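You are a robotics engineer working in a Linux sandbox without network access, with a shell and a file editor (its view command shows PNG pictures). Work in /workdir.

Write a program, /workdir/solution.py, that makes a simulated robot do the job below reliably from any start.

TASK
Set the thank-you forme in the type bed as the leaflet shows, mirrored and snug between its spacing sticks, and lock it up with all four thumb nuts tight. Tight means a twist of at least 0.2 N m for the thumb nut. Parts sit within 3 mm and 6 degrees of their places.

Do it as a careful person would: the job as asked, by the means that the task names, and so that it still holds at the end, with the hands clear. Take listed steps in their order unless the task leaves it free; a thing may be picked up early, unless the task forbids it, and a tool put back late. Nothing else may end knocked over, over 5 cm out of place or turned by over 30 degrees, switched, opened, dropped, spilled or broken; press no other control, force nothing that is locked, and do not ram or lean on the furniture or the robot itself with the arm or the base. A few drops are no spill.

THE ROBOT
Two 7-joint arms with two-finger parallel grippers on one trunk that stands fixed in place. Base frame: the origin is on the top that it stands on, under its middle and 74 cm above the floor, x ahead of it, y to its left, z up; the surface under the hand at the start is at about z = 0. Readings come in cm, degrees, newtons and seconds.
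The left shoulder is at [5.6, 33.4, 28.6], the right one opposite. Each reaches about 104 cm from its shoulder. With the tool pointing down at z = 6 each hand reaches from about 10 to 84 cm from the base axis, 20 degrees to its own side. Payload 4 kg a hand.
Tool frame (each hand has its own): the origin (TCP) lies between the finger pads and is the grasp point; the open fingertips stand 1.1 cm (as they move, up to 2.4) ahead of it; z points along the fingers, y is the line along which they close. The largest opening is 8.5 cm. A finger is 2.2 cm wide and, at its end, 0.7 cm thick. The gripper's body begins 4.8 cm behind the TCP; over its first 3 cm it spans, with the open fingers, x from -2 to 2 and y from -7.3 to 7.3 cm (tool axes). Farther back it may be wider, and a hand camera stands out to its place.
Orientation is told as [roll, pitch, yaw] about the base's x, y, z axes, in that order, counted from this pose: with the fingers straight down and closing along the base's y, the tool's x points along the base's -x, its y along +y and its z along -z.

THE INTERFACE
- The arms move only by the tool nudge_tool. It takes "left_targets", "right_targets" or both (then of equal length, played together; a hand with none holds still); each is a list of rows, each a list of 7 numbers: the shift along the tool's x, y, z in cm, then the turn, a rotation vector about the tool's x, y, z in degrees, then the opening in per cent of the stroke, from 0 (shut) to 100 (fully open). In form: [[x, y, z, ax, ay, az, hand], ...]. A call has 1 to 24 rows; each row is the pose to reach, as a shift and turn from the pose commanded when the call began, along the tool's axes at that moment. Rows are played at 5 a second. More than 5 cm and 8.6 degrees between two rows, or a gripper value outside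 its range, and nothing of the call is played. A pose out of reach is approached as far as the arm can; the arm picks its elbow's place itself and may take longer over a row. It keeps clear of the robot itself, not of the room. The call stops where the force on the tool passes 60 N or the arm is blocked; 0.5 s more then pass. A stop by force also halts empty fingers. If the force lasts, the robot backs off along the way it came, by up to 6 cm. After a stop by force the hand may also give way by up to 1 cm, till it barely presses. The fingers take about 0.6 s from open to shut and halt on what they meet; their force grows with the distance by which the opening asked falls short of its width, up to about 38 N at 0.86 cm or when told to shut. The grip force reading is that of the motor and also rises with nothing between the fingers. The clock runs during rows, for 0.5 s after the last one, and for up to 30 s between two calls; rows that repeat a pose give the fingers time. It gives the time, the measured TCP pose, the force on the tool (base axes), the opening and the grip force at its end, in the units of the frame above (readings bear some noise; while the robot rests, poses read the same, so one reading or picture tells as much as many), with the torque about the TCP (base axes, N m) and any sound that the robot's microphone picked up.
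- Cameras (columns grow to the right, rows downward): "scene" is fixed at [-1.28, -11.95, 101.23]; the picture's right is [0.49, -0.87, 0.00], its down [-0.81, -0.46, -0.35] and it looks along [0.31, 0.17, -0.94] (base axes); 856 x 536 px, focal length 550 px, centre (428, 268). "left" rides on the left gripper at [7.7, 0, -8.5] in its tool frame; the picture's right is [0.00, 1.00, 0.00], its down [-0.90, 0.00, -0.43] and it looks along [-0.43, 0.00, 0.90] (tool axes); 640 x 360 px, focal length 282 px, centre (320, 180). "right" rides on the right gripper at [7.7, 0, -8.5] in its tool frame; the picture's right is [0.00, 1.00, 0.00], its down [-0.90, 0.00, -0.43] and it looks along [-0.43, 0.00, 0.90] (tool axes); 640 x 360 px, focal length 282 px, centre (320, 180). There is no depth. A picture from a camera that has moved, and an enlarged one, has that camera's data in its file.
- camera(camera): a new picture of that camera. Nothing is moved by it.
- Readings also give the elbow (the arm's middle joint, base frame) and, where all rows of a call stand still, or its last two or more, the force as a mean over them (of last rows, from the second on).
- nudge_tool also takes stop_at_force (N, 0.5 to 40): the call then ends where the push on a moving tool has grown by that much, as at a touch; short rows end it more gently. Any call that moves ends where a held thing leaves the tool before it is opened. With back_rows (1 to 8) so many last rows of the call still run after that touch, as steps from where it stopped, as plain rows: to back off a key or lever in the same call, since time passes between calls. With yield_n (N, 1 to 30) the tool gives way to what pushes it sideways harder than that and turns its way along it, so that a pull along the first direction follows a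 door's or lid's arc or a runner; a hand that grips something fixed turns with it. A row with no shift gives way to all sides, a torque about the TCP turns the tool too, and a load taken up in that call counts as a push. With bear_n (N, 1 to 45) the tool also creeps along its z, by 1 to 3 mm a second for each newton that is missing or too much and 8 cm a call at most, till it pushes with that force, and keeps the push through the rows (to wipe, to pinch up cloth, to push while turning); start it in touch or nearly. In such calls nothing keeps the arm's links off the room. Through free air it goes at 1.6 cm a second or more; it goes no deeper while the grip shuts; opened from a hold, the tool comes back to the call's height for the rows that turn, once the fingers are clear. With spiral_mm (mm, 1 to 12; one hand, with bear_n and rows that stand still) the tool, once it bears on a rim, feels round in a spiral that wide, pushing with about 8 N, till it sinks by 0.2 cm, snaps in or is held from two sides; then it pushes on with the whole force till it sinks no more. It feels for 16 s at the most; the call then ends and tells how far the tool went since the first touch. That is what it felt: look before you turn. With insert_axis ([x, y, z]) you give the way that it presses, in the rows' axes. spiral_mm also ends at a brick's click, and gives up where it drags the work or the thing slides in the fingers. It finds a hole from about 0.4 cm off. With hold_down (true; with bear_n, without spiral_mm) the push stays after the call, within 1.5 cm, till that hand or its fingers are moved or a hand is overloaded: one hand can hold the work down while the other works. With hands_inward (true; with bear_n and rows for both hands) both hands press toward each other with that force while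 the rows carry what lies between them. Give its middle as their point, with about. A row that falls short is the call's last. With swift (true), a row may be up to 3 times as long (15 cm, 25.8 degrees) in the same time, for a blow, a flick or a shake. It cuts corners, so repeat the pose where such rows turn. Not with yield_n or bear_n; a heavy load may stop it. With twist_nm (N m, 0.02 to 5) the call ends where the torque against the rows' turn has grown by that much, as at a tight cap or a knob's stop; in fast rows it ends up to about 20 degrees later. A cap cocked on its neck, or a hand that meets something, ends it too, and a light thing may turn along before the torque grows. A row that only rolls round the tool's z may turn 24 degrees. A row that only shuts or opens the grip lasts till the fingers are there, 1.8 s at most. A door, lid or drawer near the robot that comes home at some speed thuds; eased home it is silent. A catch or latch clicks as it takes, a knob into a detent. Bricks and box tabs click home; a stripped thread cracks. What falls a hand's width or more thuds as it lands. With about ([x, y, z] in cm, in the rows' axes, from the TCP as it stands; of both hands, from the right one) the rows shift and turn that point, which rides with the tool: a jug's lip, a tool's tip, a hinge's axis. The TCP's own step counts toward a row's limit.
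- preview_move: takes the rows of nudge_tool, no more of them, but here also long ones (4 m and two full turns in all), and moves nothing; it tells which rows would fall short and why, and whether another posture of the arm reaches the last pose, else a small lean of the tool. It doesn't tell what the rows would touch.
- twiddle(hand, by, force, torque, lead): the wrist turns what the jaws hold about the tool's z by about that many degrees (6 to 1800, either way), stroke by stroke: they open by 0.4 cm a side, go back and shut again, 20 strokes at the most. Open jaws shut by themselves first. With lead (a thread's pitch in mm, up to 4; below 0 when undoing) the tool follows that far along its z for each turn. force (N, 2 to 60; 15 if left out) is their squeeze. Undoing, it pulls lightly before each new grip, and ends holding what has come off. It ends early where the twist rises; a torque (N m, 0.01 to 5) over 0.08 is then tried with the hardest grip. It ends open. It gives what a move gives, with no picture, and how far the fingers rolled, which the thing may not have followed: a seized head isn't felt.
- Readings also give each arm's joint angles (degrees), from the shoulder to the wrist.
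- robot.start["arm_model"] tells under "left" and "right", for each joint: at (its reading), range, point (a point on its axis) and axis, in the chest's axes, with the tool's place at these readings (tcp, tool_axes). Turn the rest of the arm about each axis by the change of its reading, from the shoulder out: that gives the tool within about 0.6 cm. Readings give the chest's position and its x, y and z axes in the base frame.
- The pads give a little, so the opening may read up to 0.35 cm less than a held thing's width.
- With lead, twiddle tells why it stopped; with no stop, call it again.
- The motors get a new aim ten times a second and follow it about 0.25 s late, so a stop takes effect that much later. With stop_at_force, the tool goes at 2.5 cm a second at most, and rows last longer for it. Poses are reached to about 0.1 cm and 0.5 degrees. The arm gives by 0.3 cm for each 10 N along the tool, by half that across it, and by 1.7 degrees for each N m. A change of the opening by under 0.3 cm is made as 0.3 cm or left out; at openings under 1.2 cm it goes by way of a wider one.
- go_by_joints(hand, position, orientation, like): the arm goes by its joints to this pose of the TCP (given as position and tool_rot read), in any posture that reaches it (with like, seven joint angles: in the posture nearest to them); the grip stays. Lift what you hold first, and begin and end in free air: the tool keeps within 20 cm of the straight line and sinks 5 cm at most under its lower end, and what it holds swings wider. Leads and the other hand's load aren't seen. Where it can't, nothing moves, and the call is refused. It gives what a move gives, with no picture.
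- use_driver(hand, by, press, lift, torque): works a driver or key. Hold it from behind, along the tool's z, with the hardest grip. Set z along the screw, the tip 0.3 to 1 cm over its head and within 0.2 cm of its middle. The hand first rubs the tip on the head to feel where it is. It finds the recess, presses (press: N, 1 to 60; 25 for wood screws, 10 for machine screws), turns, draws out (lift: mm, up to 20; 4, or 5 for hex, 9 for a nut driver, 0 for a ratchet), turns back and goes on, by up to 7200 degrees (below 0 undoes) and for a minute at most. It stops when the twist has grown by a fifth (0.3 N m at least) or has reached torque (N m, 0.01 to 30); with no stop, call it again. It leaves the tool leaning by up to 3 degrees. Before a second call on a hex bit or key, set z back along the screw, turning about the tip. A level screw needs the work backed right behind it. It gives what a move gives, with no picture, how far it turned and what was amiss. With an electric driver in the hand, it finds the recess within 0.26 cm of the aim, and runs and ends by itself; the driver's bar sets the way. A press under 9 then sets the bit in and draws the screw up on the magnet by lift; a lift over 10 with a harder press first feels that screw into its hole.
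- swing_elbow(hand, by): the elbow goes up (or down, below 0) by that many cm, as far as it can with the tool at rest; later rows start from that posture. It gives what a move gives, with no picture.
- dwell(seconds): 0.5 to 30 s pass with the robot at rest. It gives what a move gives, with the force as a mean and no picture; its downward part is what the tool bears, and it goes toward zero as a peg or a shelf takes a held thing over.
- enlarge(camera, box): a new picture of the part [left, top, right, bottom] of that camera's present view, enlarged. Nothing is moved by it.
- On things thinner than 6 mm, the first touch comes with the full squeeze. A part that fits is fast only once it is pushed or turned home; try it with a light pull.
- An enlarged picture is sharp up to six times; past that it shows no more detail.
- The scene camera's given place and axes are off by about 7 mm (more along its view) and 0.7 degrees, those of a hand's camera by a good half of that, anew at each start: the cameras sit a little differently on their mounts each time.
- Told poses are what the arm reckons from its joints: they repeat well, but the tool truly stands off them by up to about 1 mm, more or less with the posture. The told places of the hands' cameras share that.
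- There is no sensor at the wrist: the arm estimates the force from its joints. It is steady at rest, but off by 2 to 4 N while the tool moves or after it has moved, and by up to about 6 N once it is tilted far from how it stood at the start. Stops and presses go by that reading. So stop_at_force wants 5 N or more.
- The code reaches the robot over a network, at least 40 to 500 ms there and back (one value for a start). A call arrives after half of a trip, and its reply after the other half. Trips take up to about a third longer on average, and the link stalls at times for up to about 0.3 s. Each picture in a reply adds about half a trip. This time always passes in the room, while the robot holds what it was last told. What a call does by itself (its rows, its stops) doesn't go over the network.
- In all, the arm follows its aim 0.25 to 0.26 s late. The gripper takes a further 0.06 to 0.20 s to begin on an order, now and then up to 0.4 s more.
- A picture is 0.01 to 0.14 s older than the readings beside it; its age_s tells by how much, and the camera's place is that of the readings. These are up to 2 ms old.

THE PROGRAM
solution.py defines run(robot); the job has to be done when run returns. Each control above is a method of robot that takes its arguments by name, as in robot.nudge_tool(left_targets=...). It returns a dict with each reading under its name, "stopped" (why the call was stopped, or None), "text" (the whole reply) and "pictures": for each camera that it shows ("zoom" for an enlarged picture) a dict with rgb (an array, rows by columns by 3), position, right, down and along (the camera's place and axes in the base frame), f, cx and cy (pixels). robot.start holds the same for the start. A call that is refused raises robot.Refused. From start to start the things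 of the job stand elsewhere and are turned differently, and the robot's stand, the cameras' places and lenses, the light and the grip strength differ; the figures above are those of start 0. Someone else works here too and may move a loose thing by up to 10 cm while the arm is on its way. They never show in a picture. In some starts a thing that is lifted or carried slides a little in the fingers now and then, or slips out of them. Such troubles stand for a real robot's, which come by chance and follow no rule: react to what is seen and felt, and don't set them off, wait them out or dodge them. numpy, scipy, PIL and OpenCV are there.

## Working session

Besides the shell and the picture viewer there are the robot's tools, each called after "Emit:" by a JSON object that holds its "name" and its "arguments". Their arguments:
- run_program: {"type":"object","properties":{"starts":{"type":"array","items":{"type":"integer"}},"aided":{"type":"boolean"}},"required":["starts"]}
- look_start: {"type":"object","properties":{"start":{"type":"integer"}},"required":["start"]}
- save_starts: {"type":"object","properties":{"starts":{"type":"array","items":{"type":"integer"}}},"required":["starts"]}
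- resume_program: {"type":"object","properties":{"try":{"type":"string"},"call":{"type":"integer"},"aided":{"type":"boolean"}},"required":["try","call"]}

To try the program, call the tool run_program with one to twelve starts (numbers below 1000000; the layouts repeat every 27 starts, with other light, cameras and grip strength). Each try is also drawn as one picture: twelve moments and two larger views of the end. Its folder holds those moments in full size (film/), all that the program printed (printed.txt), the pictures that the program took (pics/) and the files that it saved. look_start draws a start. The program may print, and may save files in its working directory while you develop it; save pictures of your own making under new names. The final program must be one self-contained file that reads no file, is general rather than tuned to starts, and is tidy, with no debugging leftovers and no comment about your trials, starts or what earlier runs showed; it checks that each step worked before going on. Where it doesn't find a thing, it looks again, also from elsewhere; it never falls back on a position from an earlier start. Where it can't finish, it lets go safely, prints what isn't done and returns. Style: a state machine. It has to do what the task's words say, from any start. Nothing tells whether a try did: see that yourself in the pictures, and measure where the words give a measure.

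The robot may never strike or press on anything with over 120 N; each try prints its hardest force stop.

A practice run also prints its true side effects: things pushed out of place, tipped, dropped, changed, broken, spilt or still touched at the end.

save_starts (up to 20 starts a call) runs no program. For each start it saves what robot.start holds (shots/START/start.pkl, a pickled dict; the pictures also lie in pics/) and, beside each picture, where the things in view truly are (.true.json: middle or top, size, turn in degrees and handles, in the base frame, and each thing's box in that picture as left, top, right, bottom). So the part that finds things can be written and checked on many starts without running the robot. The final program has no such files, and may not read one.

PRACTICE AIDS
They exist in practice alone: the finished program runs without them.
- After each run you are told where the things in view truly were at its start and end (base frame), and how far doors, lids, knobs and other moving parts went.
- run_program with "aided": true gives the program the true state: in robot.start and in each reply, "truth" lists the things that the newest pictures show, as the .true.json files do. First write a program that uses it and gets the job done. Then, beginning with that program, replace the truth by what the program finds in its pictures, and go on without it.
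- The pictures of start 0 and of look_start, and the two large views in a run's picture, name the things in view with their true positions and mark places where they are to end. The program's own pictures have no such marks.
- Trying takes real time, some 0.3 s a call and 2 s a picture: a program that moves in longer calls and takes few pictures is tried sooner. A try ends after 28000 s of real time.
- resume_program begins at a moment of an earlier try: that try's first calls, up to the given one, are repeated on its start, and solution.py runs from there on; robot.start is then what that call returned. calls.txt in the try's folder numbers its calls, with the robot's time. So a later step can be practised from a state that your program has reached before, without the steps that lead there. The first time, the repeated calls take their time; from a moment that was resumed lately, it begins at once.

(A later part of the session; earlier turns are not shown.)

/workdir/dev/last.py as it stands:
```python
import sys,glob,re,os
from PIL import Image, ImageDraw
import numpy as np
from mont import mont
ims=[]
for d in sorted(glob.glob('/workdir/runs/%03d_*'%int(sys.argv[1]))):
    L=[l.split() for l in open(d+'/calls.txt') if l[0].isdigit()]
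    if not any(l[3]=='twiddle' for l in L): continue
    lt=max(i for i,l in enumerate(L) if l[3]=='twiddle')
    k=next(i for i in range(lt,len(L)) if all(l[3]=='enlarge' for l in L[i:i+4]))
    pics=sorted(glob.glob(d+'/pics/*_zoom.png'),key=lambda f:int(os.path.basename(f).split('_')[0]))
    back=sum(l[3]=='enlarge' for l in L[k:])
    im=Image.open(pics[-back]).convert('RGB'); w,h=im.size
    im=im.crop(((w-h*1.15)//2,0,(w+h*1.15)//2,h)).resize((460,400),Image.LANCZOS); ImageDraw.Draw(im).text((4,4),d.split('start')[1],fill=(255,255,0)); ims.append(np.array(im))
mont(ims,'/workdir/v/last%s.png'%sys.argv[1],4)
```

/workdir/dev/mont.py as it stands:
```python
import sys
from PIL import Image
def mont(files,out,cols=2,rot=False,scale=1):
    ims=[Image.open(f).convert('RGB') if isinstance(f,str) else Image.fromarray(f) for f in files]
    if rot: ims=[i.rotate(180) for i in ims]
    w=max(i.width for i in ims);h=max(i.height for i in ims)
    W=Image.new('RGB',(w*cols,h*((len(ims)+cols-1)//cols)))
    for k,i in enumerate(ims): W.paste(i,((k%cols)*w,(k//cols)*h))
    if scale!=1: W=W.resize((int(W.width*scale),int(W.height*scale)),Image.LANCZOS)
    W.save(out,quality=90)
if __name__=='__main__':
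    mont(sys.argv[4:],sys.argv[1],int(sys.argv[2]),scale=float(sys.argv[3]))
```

Emit:
{"name": "run_program", "arguments": {"starts": [300,298,303,305,306,307,311,312,313,316,319,321]}}

```text
start 300: the program ran to its end; ended at 1802 s after 707 calls; force stops 0; side effects: none; picture: runs/055_start300/film.png
truly, at the start (base frame, cm): spacing stick middle [11.9, 19.3, 0.7], turned -136.0 degrees; letter t type middle [59.7, 49.7, 1.7], turned -161.0 degrees; letter h type middle [73.3, 46.9, 1.7], turned 19.0 degrees; letter a type middle [51.7, 54.4, 1.7], turned -158.0 degrees; letter n type middle [63.1, 58.3, 1.7], turned -161.0 degrees; letter k type middle [56.2, 41.2, 1.7], turned 17.0 degrees; spacing stick middle [15.7, 17.3, 0.7], turned -124.0 degrees; heart ornament middle [71.0, 53.6, 1.7], turned -165.0 degrees; letter y type middle [67.6, 45.0, 1.7], turned -161.0 degrees; letter o type middle [57.4, 56.3, 1.7], turned -159.0 degrees; letter u type middle [54.0, 47.8, 1.7], turned 19.0 degrees; heart ornament middle [68.8, 60.2, 1.7], turned 23.0 degrees; spacing stick middle [27.7, 13.3, 0.7], turned -117.0 degrees; lock bar middle [21.1, 39.7, 0.7], turned -24.0 degrees; lock bar middle [18.2, -10.4, 0.7], turned -17.0 degrees; thumb nut middle [5.4, 19.2, 0.8], turned -135.0 degrees
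truly, at the end (base frame, cm): spacing stick middle [38.7, 29.0, 1.7], turned 45.0 degrees; letter t type middle [39.8, 20.3, 2.2], turned -135.0 degrees; letter h type middle [41.6, 22.1, 2.2], turned -135.0 degrees; letter a type middle [43.6, 24.1, 2.2], turned -135.0 degrees; letter n type middle [45.4, 25.9, 2.2], turned -135.0 degrees; letter k type middle [47.2, 27.8, 2.2], turned -135.0 degrees; spacing stick middle [42.0, 25.8, 1.7], turned -135.0 degrees; heart ornament middle [36.5, 23.5, 2.2], turned -135.0 degrees; letter y type middle [38.3, 25.3, 2.2], turned -135.0 degrees; letter o type middle [40.2, 27.2, 2.2], turned -135.0 degrees; letter u type middle [42.2, 29.2, 2.2], turned -135.0 degrees; heart ornament middle [44.1, 31.1, 2.2], turned -135.0 degrees; spacing stick middle [45.2, 22.5, 1.7], turned -135.0 degrees; lock bar middle [48.3, 32.2, 1.7], turned 135.0 degrees; lock bar middle [36.4, 31.3, 1.7], turned -135.0 degrees; thumb nut middle [46.9, 35.3, 3.1], turned -105.0 degrees
carry: the part has slipped out of the fingers
The forme is set and locked up.

start 298: the program ran to its end; ended at 1824 s after 707 calls; force stops 0; side effects: none; picture: runs/055_start298/film.png
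truly, at the start (base frame, cm): spacing stick middle [13.9, 10.9, 0.7], turned -136.0 degrees; letter t type middle [54.1, 36.9, 1.7], turned -145.0 degrees; letter h type middle [68.0, 38.0, 1.7], turned 35.0 degrees; letter a type middle [45.2, 39.2, 1.7], turned -142.0 degrees; letter n type middle [55.1, 46.0, 1.7], turned -145.0 degrees; letter k type middle [53.2, 27.7, 1.7], turned 33.0 degrees; spacing stick middle [15.3, 8.0, 0.7], turned -135.0 degrees; heart ornament middle [64.0, 43.7, 1.7], turned -149.0 degrees; letter y type middle [63.1, 34.6, 1.7], turned -145.0 degrees; letter o type middle [50.1, 42.6, 1.7], turned -143.0 degrees; letter u type middle [49.2, 33.4, 1.7], turned 35.0 degrees; heart ornament middle [60.0, 49.5, 1.7], turned 39.0 degrees; spacing stick middle [28.0, -3.5, 0.7], turned 62.0 degrees; lock bar middle [21.6, 27.9, 0.7], turned 100.0 degrees; lock bar middle [8.7, 20.3, 0.7], turned -142.0 degrees; thumb nut middle [2.3, 8.3, 0.8], turned -172.0 degrees
truly, at the end (base frame, cm): spacing stick middle [35.2, 18.4, 1.7], turned -135.0 degrees; letter t type middle [36.3, 9.7, 2.2], turned -135.0 degrees; letter h type middle [38.1, 11.5, 2.2], turned -135.0 degrees; letter a type middle [40.0, 13.5, 2.2], turned -135.0 degrees; letter n type middle [41.9, 15.3, 2.2], turned -135.0 degrees; letter k type middle [43.7, 17.1, 2.2], turned -135.0 degrees; spacing stick middle [38.4, 15.2, 1.7], turned -135.0 degrees; heart ornament middle [33.0, 12.9, 2.2], turned -135.0 degrees; letter y type middle [34.8, 14.7, 2.2], turned -135.0 degrees; letter o type middle [36.7, 16.6, 2.2], turned -135.0 degrees; letter u type middle [38.7, 18.6, 2.2], turned -135.0 degrees; heart ornament middle [40.6, 20.6, 2.2], turned -135.0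 degrees; spacing stick middle [41.7, 11.9, 1.7], turned 45.0 degrees; lock bar middle [44.9, 21.6, 1.7], turned 135.0 degrees; lock bar middle [32.9, 20.7, 1.7], turned -135.0 degrees; thumb nut middle [34.3, 23.8, 3.1], turned -160.0 degrees
The forme is set and locked up.

start 303: the program ran to its end; ended at 2000 s after 732 calls; force stops 0; side effects: none; picture: runs/055_start303/film.png
truly, at the start (base frame, cm): spacing stick middle [17.5, 17.2, 0.7], turned -106.0 degrees; letter t type middle [53.6, 44.9, 1.7], turned -135.0 degrees; letter h type middle [67.0, 48.6, 1.7], turned 45.0 degrees; letter a type middle [44.4, 45.6, 1.7], turned -132.0 degrees; letter n type middle [52.9, 54.1, 1.7], turned -135.0 degrees; letter k type middle [54.4, 35.7, 1.7], turned 43.0 degrees; spacing stick middle [23.9, 12.2, 0.7], turned -150.0 degrees; heart ornament middle [62.1, 53.5, 1.7], turned -139.0 degrees; letter y type middle [62.8, 44.3, 1.7], turned -135.0 degrees; letter o type middle [48.6, 49.8, 1.7], turned -133.0 degrees; letter u type middle [49.4, 40.7, 1.7], turned 45.0 degrees; heart ornament middle [57.1, 58.4, 1.7], turned 49.0 degrees; spacing stick middle [30.0, 5.0, 0.7], turned 58.0 degrees; lock bar middle [25.8, 31.2, 0.7], turned 75.0 degrees; lock bar middle [36.9, -6.5, 0.7], turned -95.0 degrees; thumb nut middle [8.7, 10.4, 0.8], turned -135.0 degrees
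truly, at the end (base frame, cm): spacing stick middle [42.2, 18.4, 1.7], turned -135.0 degrees; letter t type middle [43.3, 9.8, 2.2], turned -135.0 degrees; letter h type middle [45.1, 11.6, 2.2], turned -135.0 degrees; letter a type middle [47.1, 13.5, 2.2], turned -135.0 degrees; letter n type middle [49.0, 15.4, 2.2], turned -135.0 degrees; letter k type middle [50.8, 17.2, 2.2], turned -135.0 degrees; spacing stick middle [45.5, 15.2, 1.7], turned -135.0 degrees; heart ornament middle [40.0, 13.0, 2.2], turned -135.0 degrees; letter y type middle [41.8, 14.8, 2.2], turned -135.0 degrees; letter o type middle [43.7, 16.6, 2.2], turned -135.0 degrees; letter u type middle [45.7, 18.6, 2.2], turned -135.0 degrees; heart ornament middle [47.6, 20.6, 2.2], turned -135.0 degrees; spacing stick middle [48.8, 11.9, 1.7], turned -135.0 degrees; lock bar middle [51.9, 21.6, 1.7], turned 135.0 degrees; lock bar middle [40.0, 20.7, 1.7], turned -135.0 degrees; thumb nut middle [41.4, 23.8, 3.1], turned -108.0 degrees
The forme is set and locked up.

start 305: the program ran to its end; ended at 2699 s after 829 calls; force stops 0; side effects: none; picture: runs/055_start305/film.png
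truly, at the start (base frame, cm): spacing stick middle [12.7, -12.0, 0.7], turned -97.0 degrees; letter t type middle [35.4, 28.0, 1.7], turned -70.0 degrees; letter h type middle [37.9, 41.6, 1.7], turned 110.0 degrees; letter a type middle [30.8, 20.0, 1.7], turned -67.0 degrees; letter n type middle [26.8, 31.3, 1.7], turned -70.0 degrees; letter k type middle [44.0, 24.7, 1.7], turned 108.0 degrees; spacing stick middle [23.3, -19.4, 0.7], turned -83.0 degrees; heart ornament middle [31.3, 39.3, 1.7], turned -74.0 degrees; letter y type middle [39.9, 36.0, 1.7], turned -70.0 degrees; letter o type middle [28.8, 25.6, 1.7], turned -68.0 degrees; letter u type middle [37.4, 22.3, 1.7], turned 110.0 degrees; heart ornament middle [24.7, 36.9, 1.7], turned 114.0 degrees; spacing stick middle [28.1, -25.3, 0.7], turned -80.0 degrees; lock bar middle [37.9, -18.8, 0.7], turned -131.0 degrees; lock bar middle [0.0, -15.4, 0.7], turned 119.0 degrees; thumb nut middle [22.3, -36.3, 0.8], turned -52.0 degrees
truly, at the end (base frame, cm): spacing stick middle [31.8, -2.1, 1.7], turned -90.0 degrees; letter t type middle [38.7, -7.4, 2.2], turned -90.0 degrees; letter h type middle [38.7, -4.8, 2.2], turned -90.0 degrees; letter a type middle [38.7, -2.1, 2.2], turned -90.0 degrees; letter n type middle [38.7, 0.6, 2.2], turned -90.0 degrees; letter k type middle [38.7, 3.1, 2.2], turned -90.0 degrees; spacing stick middle [41.0, -2.1, 1.7], turned -90.0 degrees; heart ornament middle [34.1, 3.2, 2.2], turned -90.0 degrees; letter y type middle [34.1, -5.0, 2.2], turned -90.0 degrees; letter o type middle [34.1, -2.3, 2.2], turned -90.0 degrees; letter u type middle [34.1, 0.5, 2.2], turned -90.0 degrees; heart ornament middle [34.1, -7.5, 2.2], turned -90.0 degrees;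 spacing stick middle [36.4, -2.1, 1.7], turned -90.0 degrees; lock bar middle [36.3, 7.0, 1.7], turned 180.0 degrees; lock bar middle [28.6, -2.1, 1.7], turned -90.0 degrees; thumb nut middle [27.4, 1.1, 3.1], turned -178.0 degrees
carry: the part has slipped out of the fingers
The forme is set and locked up.

start 306: the program ran to its end; ended at 1848 s after 643 calls; force stops 0; side effects: none; picture: runs/055_start306/film.png
truly, at the start (base frame, cm): spacing stick middle [28.5, 30.0, 0.7], turned -160.0 degrees; letter t type middle [67.6, 41.5, 1.7], turned -136.0 degrees; letter h type middle [81.1, 44.9, 1.7], turned 44.0 degrees; letter a type middle [58.4, 42.3, 1.7], turned -133.0 degrees; letter n type middle [67.0, 50.7, 1.7], turned -136.0 degrees; letter k type middle [68.2, 32.3, 1.7], turned 42.0 degrees; spacing stick middle [30.3, 21.0, 0.7], turned -134.0 degrees; heart ornament middle [76.2, 49.9, 1.7], turned -140.0 degrees; letter y type middle [76.8, 40.7, 1.7], turned -136.0 degrees; letter o type middle [62.7, 46.5, 1.7], turned -134.0 degrees; letter u type middle [63.3, 37.3, 1.7], turned 44.0 degrees; heart ornament middle [71.3, 54.9, 1.7], turned 48.0 degrees; spacing stick middle [29.5, 12.2, 0.7], turned -156.0 degrees; lock bar middle [44.9, 8.8, 0.7], turned 152.0 degrees; lock bar middle [41.5, -0.7, 0.7], turned -52.0 degrees; thumb nut middle [17.8, 7.0, 0.8], turned 155.0 degrees
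truly, at the end (base frame, cm): spacing stick middle [49.3, 25.5, 1.7], turned -135.0 degrees; letter t type middle [50.4, 16.8, 2.2], turned -135.0 degrees; letter h type middle [52.2, 18.6, 2.2], turned -135.0 degrees; letter a type middle [54.2, 20.6, 2.2], turned -135.0 degrees; letter n type middle [56.0, 22.4, 2.2], turned -135.0 degrees; letter k type middle [57.9, 24.3, 2.2], turned -135.0 degrees; spacing stick middle [55.8, 19.0, 1.7], turned -135.0 degrees; heart ornament middle [47.1, 20.0, 2.2], turned -135.0 degrees; letter y type middle [48.9, 21.8, 2.2], turned -135.0 degrees; letter o type middle [50.8, 23.7, 2.2], turned -135.0 degrees; letter u type middle [52.8, 25.7, 2.2], turned -135.0 degrees; heart ornament middle [54.7, 27.6, 2.2], turned -135.0 degrees; spacing stick middle [52.6, 22.2, 1.7], turned -135.0 degrees; lock bar middle [58.9, 28.7, 1.7], turned 135.0 degrees; lock bar middle [47.0, 27.8, 1.7], turned -135.0 degrees; thumb nut middle [43.9, 26.4, 3.1], turned -142.0 degrees
The forme is set and locked up.

start 307: the program ran to its end; ended at 2153 s after 801 calls; force stops 0; side effects: none; picture: runs/055_start307/film.png
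truly, at the start (base frame, cm): spacing stick middle [19.6, 29.9, 0.7], turned -97.0 degrees; letter t type middle [64.4, 47.4, 1.7], turned -164.0 degrees; letter h type middle [77.9, 44.0, 1.7], turned 16.0 degrees; letter a type middle [56.7, 52.4, 1.7], turned -161.0 degrees; letter n type middle [68.2, 55.8, 1.7], turned -164.0 degrees; letter k type middle [60.6, 39.0, 1.7], turned 14.0 degrees; spacing stick middle [20.4, 13.9, 0.7], turned -167.0 degrees; heart ornament middle [75.9, 50.7, 1.7], turned -168.0 degrees; letter y type middle [72.1, 42.3, 1.7], turned -164.0 degrees; letter o type middle [62.4, 54.1, 1.7], turned -162.0 degrees; letter u type middle [58.6, 45.7, 1.7], turned 16.0 degrees; heart ornament middle [74.0, 57.4, 1.7], turned 20.0 degrees; spacing stick middle [24.5, 7.0, 0.7], turned -127.0 degrees; lock bar middle [40.5, 6.1, 0.7], turned -8.0 degrees; lock bar middle [26.8, -19.4, 0.7], turned 40.0 degrees; thumb nut middle [11.1, 0.4, 0.8], turned -88.0 degrees
truly, at the end (base frame, cm): spacing stick middle [45.8, 22.0, 1.7], turned -135.0 degrees; letter t type middle [46.9, 13.3, 2.2], turned -135.0 degrees; letter h type middle [48.7, 15.1, 2.2], turned -135.0 degrees; letter a type middle [50.7, 17.1, 2.2], turned -135.0 degrees; letter n type middle [52.5, 18.9, 2.2], turned -135.0 degrees; letter k type middle [54.3, 20.7, 2.2], turned -135.0 degrees; spacing stick middle [49.1, 18.7, 1.7], turned 45.0 degrees; heart ornament middle [43.6, 16.5, 2.2], turned -135.0 degrees; letter y type middle [45.4, 18.3, 2.2], turned -135.0 degrees; letter o type middle [47.3, 20.2, 2.2], turned -135.0 degrees; letter u type middle [49.3, 22.2, 2.2], turned -135.0 degrees; heart ornament middle [51.2, 24.1, 2.2], turned -135.0 degrees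; spacing stick middle [52.3, 15.5, 1.7], turned 45.0 degrees; lock bar middle [55.5, 25.1, 1.7], turned 135.0 degrees; lock bar middle [43.5, 24.2, 1.7], turned -135.0 degrees; thumb nut middle [40.4, 22.8, 3.1], turned -119.0 degrees
The forme is set and locked up.

start 311: the program ran to its end; ended at 1828 s after 689 calls; force stops 0; side effects: none; picture: runs/055_start311/film.png
truly, at the start (base frame, cm): spacing stick middle [16.3, 29.1, 0.7], turned -158.0 degrees; letter t type middle [51.1, 50.4, 1.7], turned -142.0 degrees; letter h type middle [64.9, 52.2, 1.7], turned 38.0 degrees; letter a type middle [42.1, 52.2, 1.7], turned -139.0 degrees; letter n type middle [51.6, 59.6, 1.7], turned -142.0 degrees; letter k type middle [50.7, 41.1, 1.7], turned 36.0 degrees; spacing stick middle [17.2, 19.6, 0.7], turned -125.0 degrees; heart ornament middle [60.6, 57.7, 1.7], turned -146.0 degrees; letter y type middle [60.1, 48.5, 1.7], turned -142.0 degrees; letter o type middle [46.8, 55.9, 1.7], turned -140.0 degrees; letter u type middle [46.4, 46.7, 1.7], turned 38.0 degrees; heart ornament middle [56.3, 63.2, 1.7], turned 42.0 degrees; spacing stick middle [21.4, 12.8, 0.7], turned -131.0 degrees; lock bar middle [34.7, 1.8, 0.7], turned 45.0 degrees; lock bar middle [33.2, 36.9, 0.7], turned -65.0 degrees; thumb nut middle [11.5, -7.5, 0.8], turned -130.0 degrees
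truly, at the end (base frame, cm): spacing stick middle [38.7, 22.0, 1.7], turned -135.0 degrees; letter t type middle [39.8, 13.3, 2.2], turned -135.0 degrees; letter h type middle [41.6, 15.1, 2.2], turned -135.0 degrees; letter a type middle [43.6, 17.1, 2.2], turned -135.0 degrees; letter n type middle [45.4, 18.9, 2.2], turned -135.0 degrees; letter k type middle [47.3, 20.7, 2.2], turned -135.0 degrees; spacing stick middle [42.0, 18.7, 1.7], turned -135.0 degrees; heart ornament middle [36.5, 16.5, 2.2], turned -135.0 degrees; letter y type middle [38.3, 18.3, 2.2], turned -135.0 degrees; letter o type middle [40.2, 20.2, 2.2], turned -135.0 degrees; letter u type middle [42.2, 22.2, 2.2], turned -135.0 degrees; heart ornament middle [44.1, 24.1, 2.2], turned -135.0 degrees; spacing stick middle [45.2, 15.4, 1.7], turned -135.0 degrees; lock bar middle [36.4, 24.2, 1.7], turned -135.0 degrees; lock bar middle [48.3, 25.2, 1.7], turned 135.0 degrees; thumb nut middle [33.3, 22.8, 3.1], turned -83.0 degrees
carry: the part has slipped out of the fingers
The forme is set and locked up.

start 312: the program ran to its end; ended at 1950 s after 707 calls; force stops 0; side effects: none; picture: runs/055_start312/film.png
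truly, at the start (base frame, cm): spacing stick middle [14.5, 21.8, 0.7], turned -141.0 degrees; letter t type middle [51.1, 51.4, 1.7], turned -136.0 degrees; letter h type middle [64.6, 54.6, 1.7], turned 44.0 degrees; letter a type middle [42.0, 52.3, 1.7], turned -133.0 degrees; letter n type middle [50.6, 60.6, 1.7], turned -136.0 degrees; letter k type middle [51.6, 42.2, 1.7], turned 42.0 degrees; spacing stick middle [13.1, 13.5, 0.7], turned -136.0 degrees; heart ornament middle [59.8, 59.7, 1.7], turned -140.0 degrees; letter y type middle [60.3, 50.5, 1.7], turned -136.0 degrees; letter o type middle [46.3, 56.5, 1.7], turned -134.0 degrees; letter u type middle [46.8, 47.3, 1.7], turned 44.0 degrees; heart ornament middle [55.0, 64.8, 1.7], turned 48.0 degrees; spacing stick middle [24.5, 11.3, 0.7], turned -133.0 degrees; lock bar middle [24.0, 38.4, 0.7], turned -151.0 degrees; lock bar middle [25.9, -4.0, 0.7], turned 48.0 degrees; thumb nut middle [6.0, 21.0, 0.8], turned -147.0 degrees
truly, at the end (base frame, cm): spacing stick middle [38.4, 22.2, 1.7], turned 45.0 degrees; letter t type middle [36.3, 16.8, 2.2], turned -135.0 degrees; letter h type middle [38.1, 18.6, 2.2], turned -135.0 degrees; letter a type middle [40.0, 20.6, 2.2], turned -135.0 degrees; letter n type middle [41.9, 22.4, 2.2], turned -135.0 degrees; letter k type middle [43.7, 24.2, 2.2], turned -135.0 degrees; spacing stick middle [35.2, 25.5, 1.7], turned -135.0 degrees; heart ornament middle [33.0, 20.0, 2.2], turned -135.0 degrees; letter y type middle [34.8, 21.8, 2.2], turned -135.0 degrees; letter o type middle [36.7, 23.7, 2.2], turned -135.0 degrees; letter u type middle [38.6, 25.7, 2.2], turned -135.0 degrees; heart ornament middle [40.6, 27.6, 2.2], turned -135.0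 degrees; spacing stick middle [41.7, 19.0, 1.7], turned -135.0 degrees; lock bar middle [44.9, 28.7, 1.7], turned 135.0 degrees; lock bar middle [32.9, 27.9, 1.7], turned -135.0 degrees; thumb nut middle [43.4, 31.8, 3.1], turned -64.0 degrees
The forme is set and locked up.

start 313: the program ran to its end; ended at 2141 s after 814 calls; force stops 0; side effects: none; picture: runs/055_start313/film.png
truly, at the start (base frame, cm): spacing stick middle [25.4, -13.7, 0.7], turned -73.0 degrees; letter t type middle [37.3, 30.0, 1.7], turned -93.0 degrees; letter h type middle [44.9, 41.6, 1.7], turned 87.0 degrees; letter a type middle [30.1, 24.3, 1.7], turned -90.0 degrees; letter n type middle [30.6, 36.3, 1.7], turned -93.0 degrees; letter k type middle [44.0, 23.6, 1.7], turned 85.0 degrees; spacing stick middle [30.9, -13.3, 0.7], turned -91.0 degrees; heart ornament middle [37.9, 41.9, 1.7], turned -97.0 degrees; letter y type middle [44.6, 35.6, 1.7], turned -93.0 degrees; letter o type middle [30.3, 30.3, 1.7], turned -91.0 degrees; letter u type middle [37.1, 24.0, 1.7], turned 87.0 degrees; heart ornament middle [30.9, 42.3, 1.7], turned 91.0 degrees; spacing stick middle [34.3, -16.6, 0.7], turned -95.0 degrees; lock bar middle [20.6, 1.1, 0.7], turned -166.0 degrees; lock bar middle [44.2, -15.7, 0.7], turned 23.0 degrees; thumb nut middle [33.7, -35.2, 0.8], turned -78.0 degrees
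truly, at the end (base frame, cm): spacing stick middle [36.8, 2.9, 1.7], turned -90.0 degrees; letter h type middle [43.7, 0.1, 2.2], turned -90.0 degrees; letter a type middle [43.7, 2.9, 2.2], turned -90.0 degrees; letter n type middle [43.7, 5.5, 2.2], turned -90.0 degrees; letter k type middle [43.7, 8.0, 2.2], turned -90.0 degrees; spacing stick middle [46.0, 2.9, 1.7], turned -90.0 degrees; letter y type middle [39.1, 0.0, 2.2], turned -90.0 degrees; letter o type middle [39.1, 2.7, 2.2], turned -90.0 degrees; letter u type middle [39.1, 5.5, 2.2], turned -90.0 degrees; heart ornament middle [39.1, 8.2, 2.2], turned -90.0 degrees; spacing stick middle [41.4, 2.9, 1.7], turned -90.0 degrees; lock bar middle [41.4, 12.0, 1.7], turned 180.0 degrees; lock bar middle [33.5, 2.9, 1.7], turned -90.0 degrees; thumb nut middle [32.4, -0.3, 3.1], turned 33.0 degrees; thumb nut middle [44.6, 13.2, 3.1], turned 85.0 degrees; thumb nut middle [38.2, 13.2, 3.1], turned 7.0 degrees
carry: the part has slipped out of the fingers
pick: the fingers did not close squarely on the thumb nut
pick: the fingers did not close squarely on the thumb nut
pick: the fingers did not close squarely on the thumb nut
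carry: the part has slipped out of the fingers
The forme is set and locked up.

start 316: the program ran to its end; ended at 1800 s after 693 calls; force stops 0; side effects: none; picture: runs/055_start316/film.png
truly, at the start (base frame, cm): spacing stick middle [15.3, -11.9, 0.7], turned -85.0 degrees; letter t type middle [35.3, 31.3, 1.7], turned -71.0 degrees; letter h type middle [38.1, 44.9, 1.7], turned 109.0 degrees; letter a type middle [30.6, 23.3, 1.7], turned -68.0 degrees; letter n type middle [26.8, 34.7, 1.7], turned -71.0 degrees; letter k type middle [43.9, 27.8, 1.7], turned 107.0 degrees; spacing stick middle [23.3, -13.0, 0.7], turned -118.0 degrees; heart ornament middle [31.5, 42.6, 1.7], turned -75.0 degrees; letter y type middle [40.0, 39.2, 1.7], turned -71.0 degrees; letter o type middle [28.7, 29.0, 1.7], turned -69.0 degrees; letter u type middle [37.2, 25.6, 1.7], turned 109.0 degrees; heart ornament middle [24.9, 40.4, 1.7], turned 113.0 degrees; spacing stick middle [30.6, -22.5, 0.7], turned -96.0 degrees; lock bar middle [51.2, -15.1, 0.7], turned 39.0 degrees; lock bar middle [58.5, -26.5, 0.7], turned -179.0 degrees; thumb nut middle [17.9, -26.2, 0.8], turned 108.0 degrees
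truly, at the end (base frame, cm): spacing stick middle [36.8, 2.9, 1.7], turned -90.0 degrees; letter t type middle [43.7, -2.4, 2.2], turned -90.0 degrees; letter h type middle [43.7, 0.2, 2.2], turned -90.0 degrees; letter a type middle [43.7, 2.9, 2.2], turned -90.0 degrees; letter n type middle [43.7, 5.5, 2.2], turned -90.0 degrees; letter k type middle [43.7, 8.1, 2.2], turned -90.0 degrees; spacing stick middle [46.0, 2.9, 1.7], turned -90.0 degrees; heart ornament middle [39.1, 8.3, 2.2], turned -90.0 degrees; letter y type middle [39.1, 0.1, 2.2], turned -90.0 degrees; letter o type middle [39.1, 2.7, 2.2], turned -90.0 degrees; letter u type middle [39.1, 5.6, 2.2], turned -90.0 degrees; heart ornament middle [39.1, -2.5, 2.2], turned -90.0 degrees; spacing stick middle [41.4, 2.9, 1.7], turned -90.0 degrees; lock bar middle [41.4, 12.0, 1.7], turned 179.0 degrees; lock bar middle [33.5, 2.9, 1.7], turned -90.0 degrees; thumb nut middle [32.4, 6.1, 3.1], turned 34.0 degrees
carry: the part has slipped out of the fingers
The forme is set and locked up.

start 319: the program ran to its end; ended at 2003 s after 691 calls; force stops 0; side effects: none; picture: runs/055_start319/film.png
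truly, at the start (base frame, cm): spacing stick middle [16.9, 16.1, 0.7], turned -142.0 degrees; letter t type middle [68.0, 36.1, 1.7], turned -139.0 degrees; letter h type middle [81.6, 38.8, 1.7], turned 41.0 degrees; letter a type middle [58.8, 37.3, 1.7], turned -136.0 degrees; letter n type middle [67.8, 45.3, 1.7], turned -139.0 degrees; letter k type middle [68.1, 26.8, 1.7], turned 39.0 degrees; spacing stick middle [18.7, 5.9, 0.7], turned -142.0 degrees; heart ornament middle [77.0, 44.0, 1.7], turned -143.0 degrees; letter y type middle [77.1, 34.8, 1.7], turned -139.0 degrees; letter o type middle [63.3, 41.3, 1.7], turned -137.0 degrees; letter u type middle [63.5, 32.1, 1.7], turned 41.0 degrees; heart ornament middle [72.3, 49.3, 1.7], turned 45.0 degrees; spacing stick middle [26.2, 4.2, 0.7], turned -135.0 degrees; lock bar middle [20.3, 33.5, 0.7], turned -85.0 degrees; lock bar middle [33.3, -7.0, 0.7], turned -118.0 degrees; thumb nut middle [13.7, -7.4, 0.8], turned -120.0 degrees
truly, at the end (base frame, cm): spacing stick middle [42.2, 18.5, 1.7], turned -135.0 degrees; letter t type middle [43.4, 9.8, 2.2], turned -135.0 degrees; letter h type middle [45.2, 11.6, 2.2], turned -135.0 degrees; letter a type middle [47.1, 13.6, 2.2], turned -135.0 degrees; letter n type middle [49.0, 15.4, 2.2], turned -135.0 degrees; letter k type middle [50.8, 17.3, 2.2], turned -135.0 degrees; spacing stick middle [45.5, 15.2, 1.7], turned -135.0 degrees; heart ornament middle [40.1, 13.0, 2.2], turned -135.0 degrees; letter y type middle [41.8, 14.8, 2.2], turned -135.0 degrees; letter o type middle [43.7, 16.7, 2.2], turned -135.0 degrees; letter u type middle [45.7, 18.7, 2.2], turned -135.0 degrees; heart ornament middle [47.6, 20.6, 2.2], turned -135.0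 degrees; spacing stick middle [48.8, 12.0, 1.7], turned 45.0 degrees; lock bar middle [51.9, 21.7, 1.7], turned 135.0 degrees; lock bar middle [40.0, 20.7, 1.7], turned -135.0 degrees; thumb nut middle [36.8, 19.3, 3.1], turned -67.0 degrees
carry: the part has slipped out of the fingers
The forme is set and locked up.

start 321: the program ran to its end; ended at 1827 s after 653 calls; force stops 0; side effects: none; picture: runs/055_start321/film.png
truly, at the start (base frame, cm): spacing stick middle [20.6, 28.3, 0.7], turned -112.0 degrees; letter t type middle [62.0, 40.7, 1.7], turned -167.0 degrees; letter a type middle [54.6, 46.2, 1.7], turned -164.0 degrees; letter n type middle [66.4, 48.8, 1.7], turned -167.0 degrees; letter k type middle [57.7, 32.5, 1.7], turned 11.0 degrees; spacing stick middle [20.1, 9.0, 0.7], turned -125.0 degrees; heart ornament middle [73.8, 43.3, 1.7], turned -171.0 degrees; letter y type middle [69.4, 35.2, 1.7], turned -167.0 degrees; letter o type middle [60.5, 47.5, 1.7], turned -165.0 degrees; letter u type middle [56.2, 39.3, 1.7], turned 13.0 degrees; heart ornament middle [72.2, 50.1, 1.7], turned 17.0 degrees; spacing stick middle [25.5, 7.8, 0.7], turned -138.0 degrees; lock bar middle [19.7, -19.1, 0.7], turned 117.0 degrees; lock bar middle [35.3, -8.4, 0.7], turned 108.0 degrees; thumb nut middle [8.8, 5.8, 0.8], turned -139.0 degrees; thumb nut middle [12.5, -2.2, 0.8], turned -171.0 degrees
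truly, at the end (base frame, cm): spacing stick middle [42.2, 18.4, 1.7], turned -135.0 degrees; letter t type middle [43.4, 9.7, 2.2], turned -135.0 degrees; letter h type middle [45.2, 11.5, 2.2], turned -135.0 degrees; letter a type middle [47.1, 13.5, 2.2], turned -135.0 degrees; letter n type middle [48.9, 15.3, 2.2], turned -135.0 degrees; letter k type middle [50.8, 17.2, 2.2], turned -135.0 degrees; spacing stick middle [45.5, 15.2, 1.7], turned 45.0 degrees; heart ornament middle [40.0, 12.9, 2.2], turned -135.0 degrees; letter y type middle [41.8, 14.7, 2.2], turned -135.0 degrees; letter o type middle [43.7, 16.6, 2.2], turned -135.0 degrees; letter u type middle [45.7, 18.6, 2.2], turned -135.0 degrees; heart ornament middle [47.6, 20.6, 2.2], turned -135.0 degrees; spacing stick middle [48.8, 11.9, 1.7], turned 45.0 degrees; lock bar middle [40.0, 20.7, 1.7], turned -135.0 degrees; lock bar middle [51.9, 21.6, 1.7], turned 135.0 degrees; thumb nut middle [41.3, 23.8, 3.1], turned -134.0 degrees
The forme is set and locked up.
```

```bash
cd /workdir/dev; python3 last.py 55; cmp ../solution.py final_v4.py && echo unchanged
```

```text
unchanged
```

View /workdir/v/last55.png

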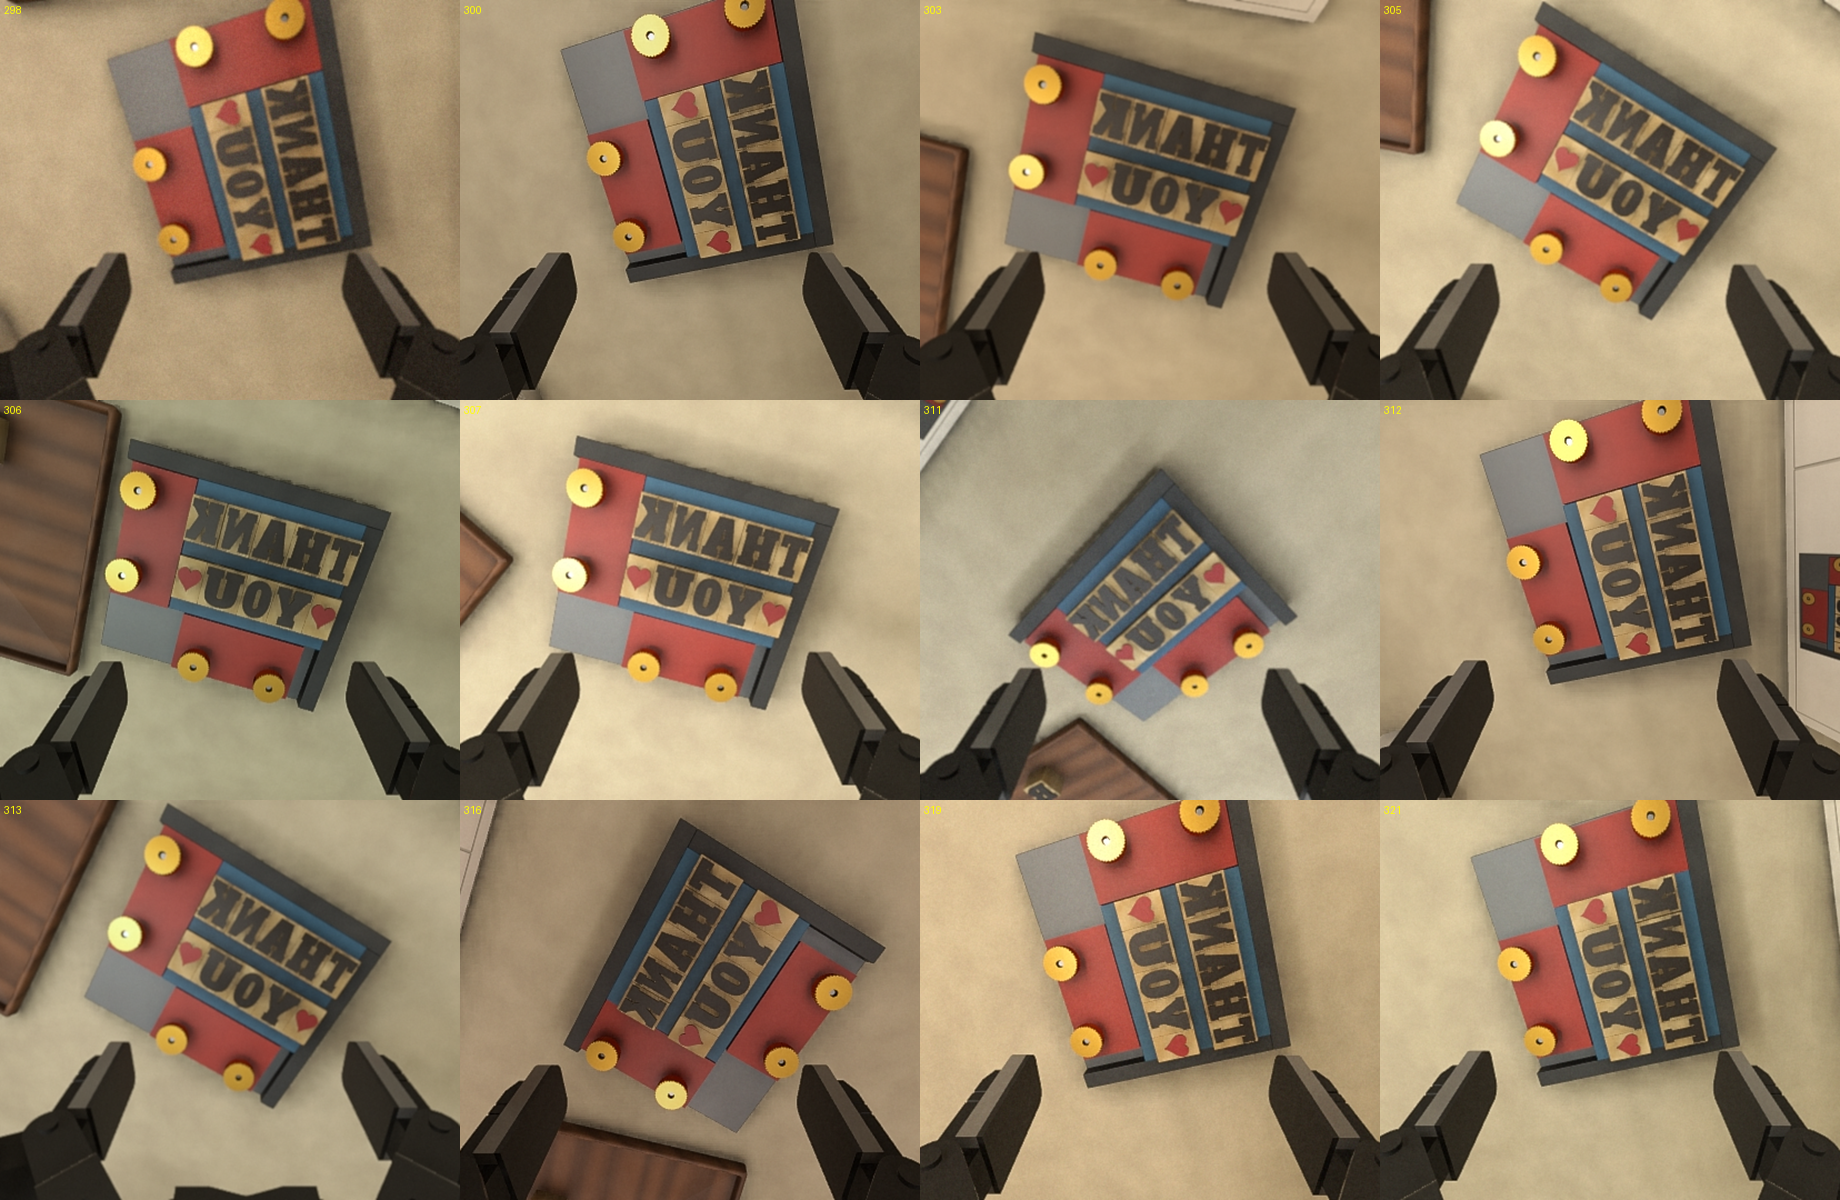

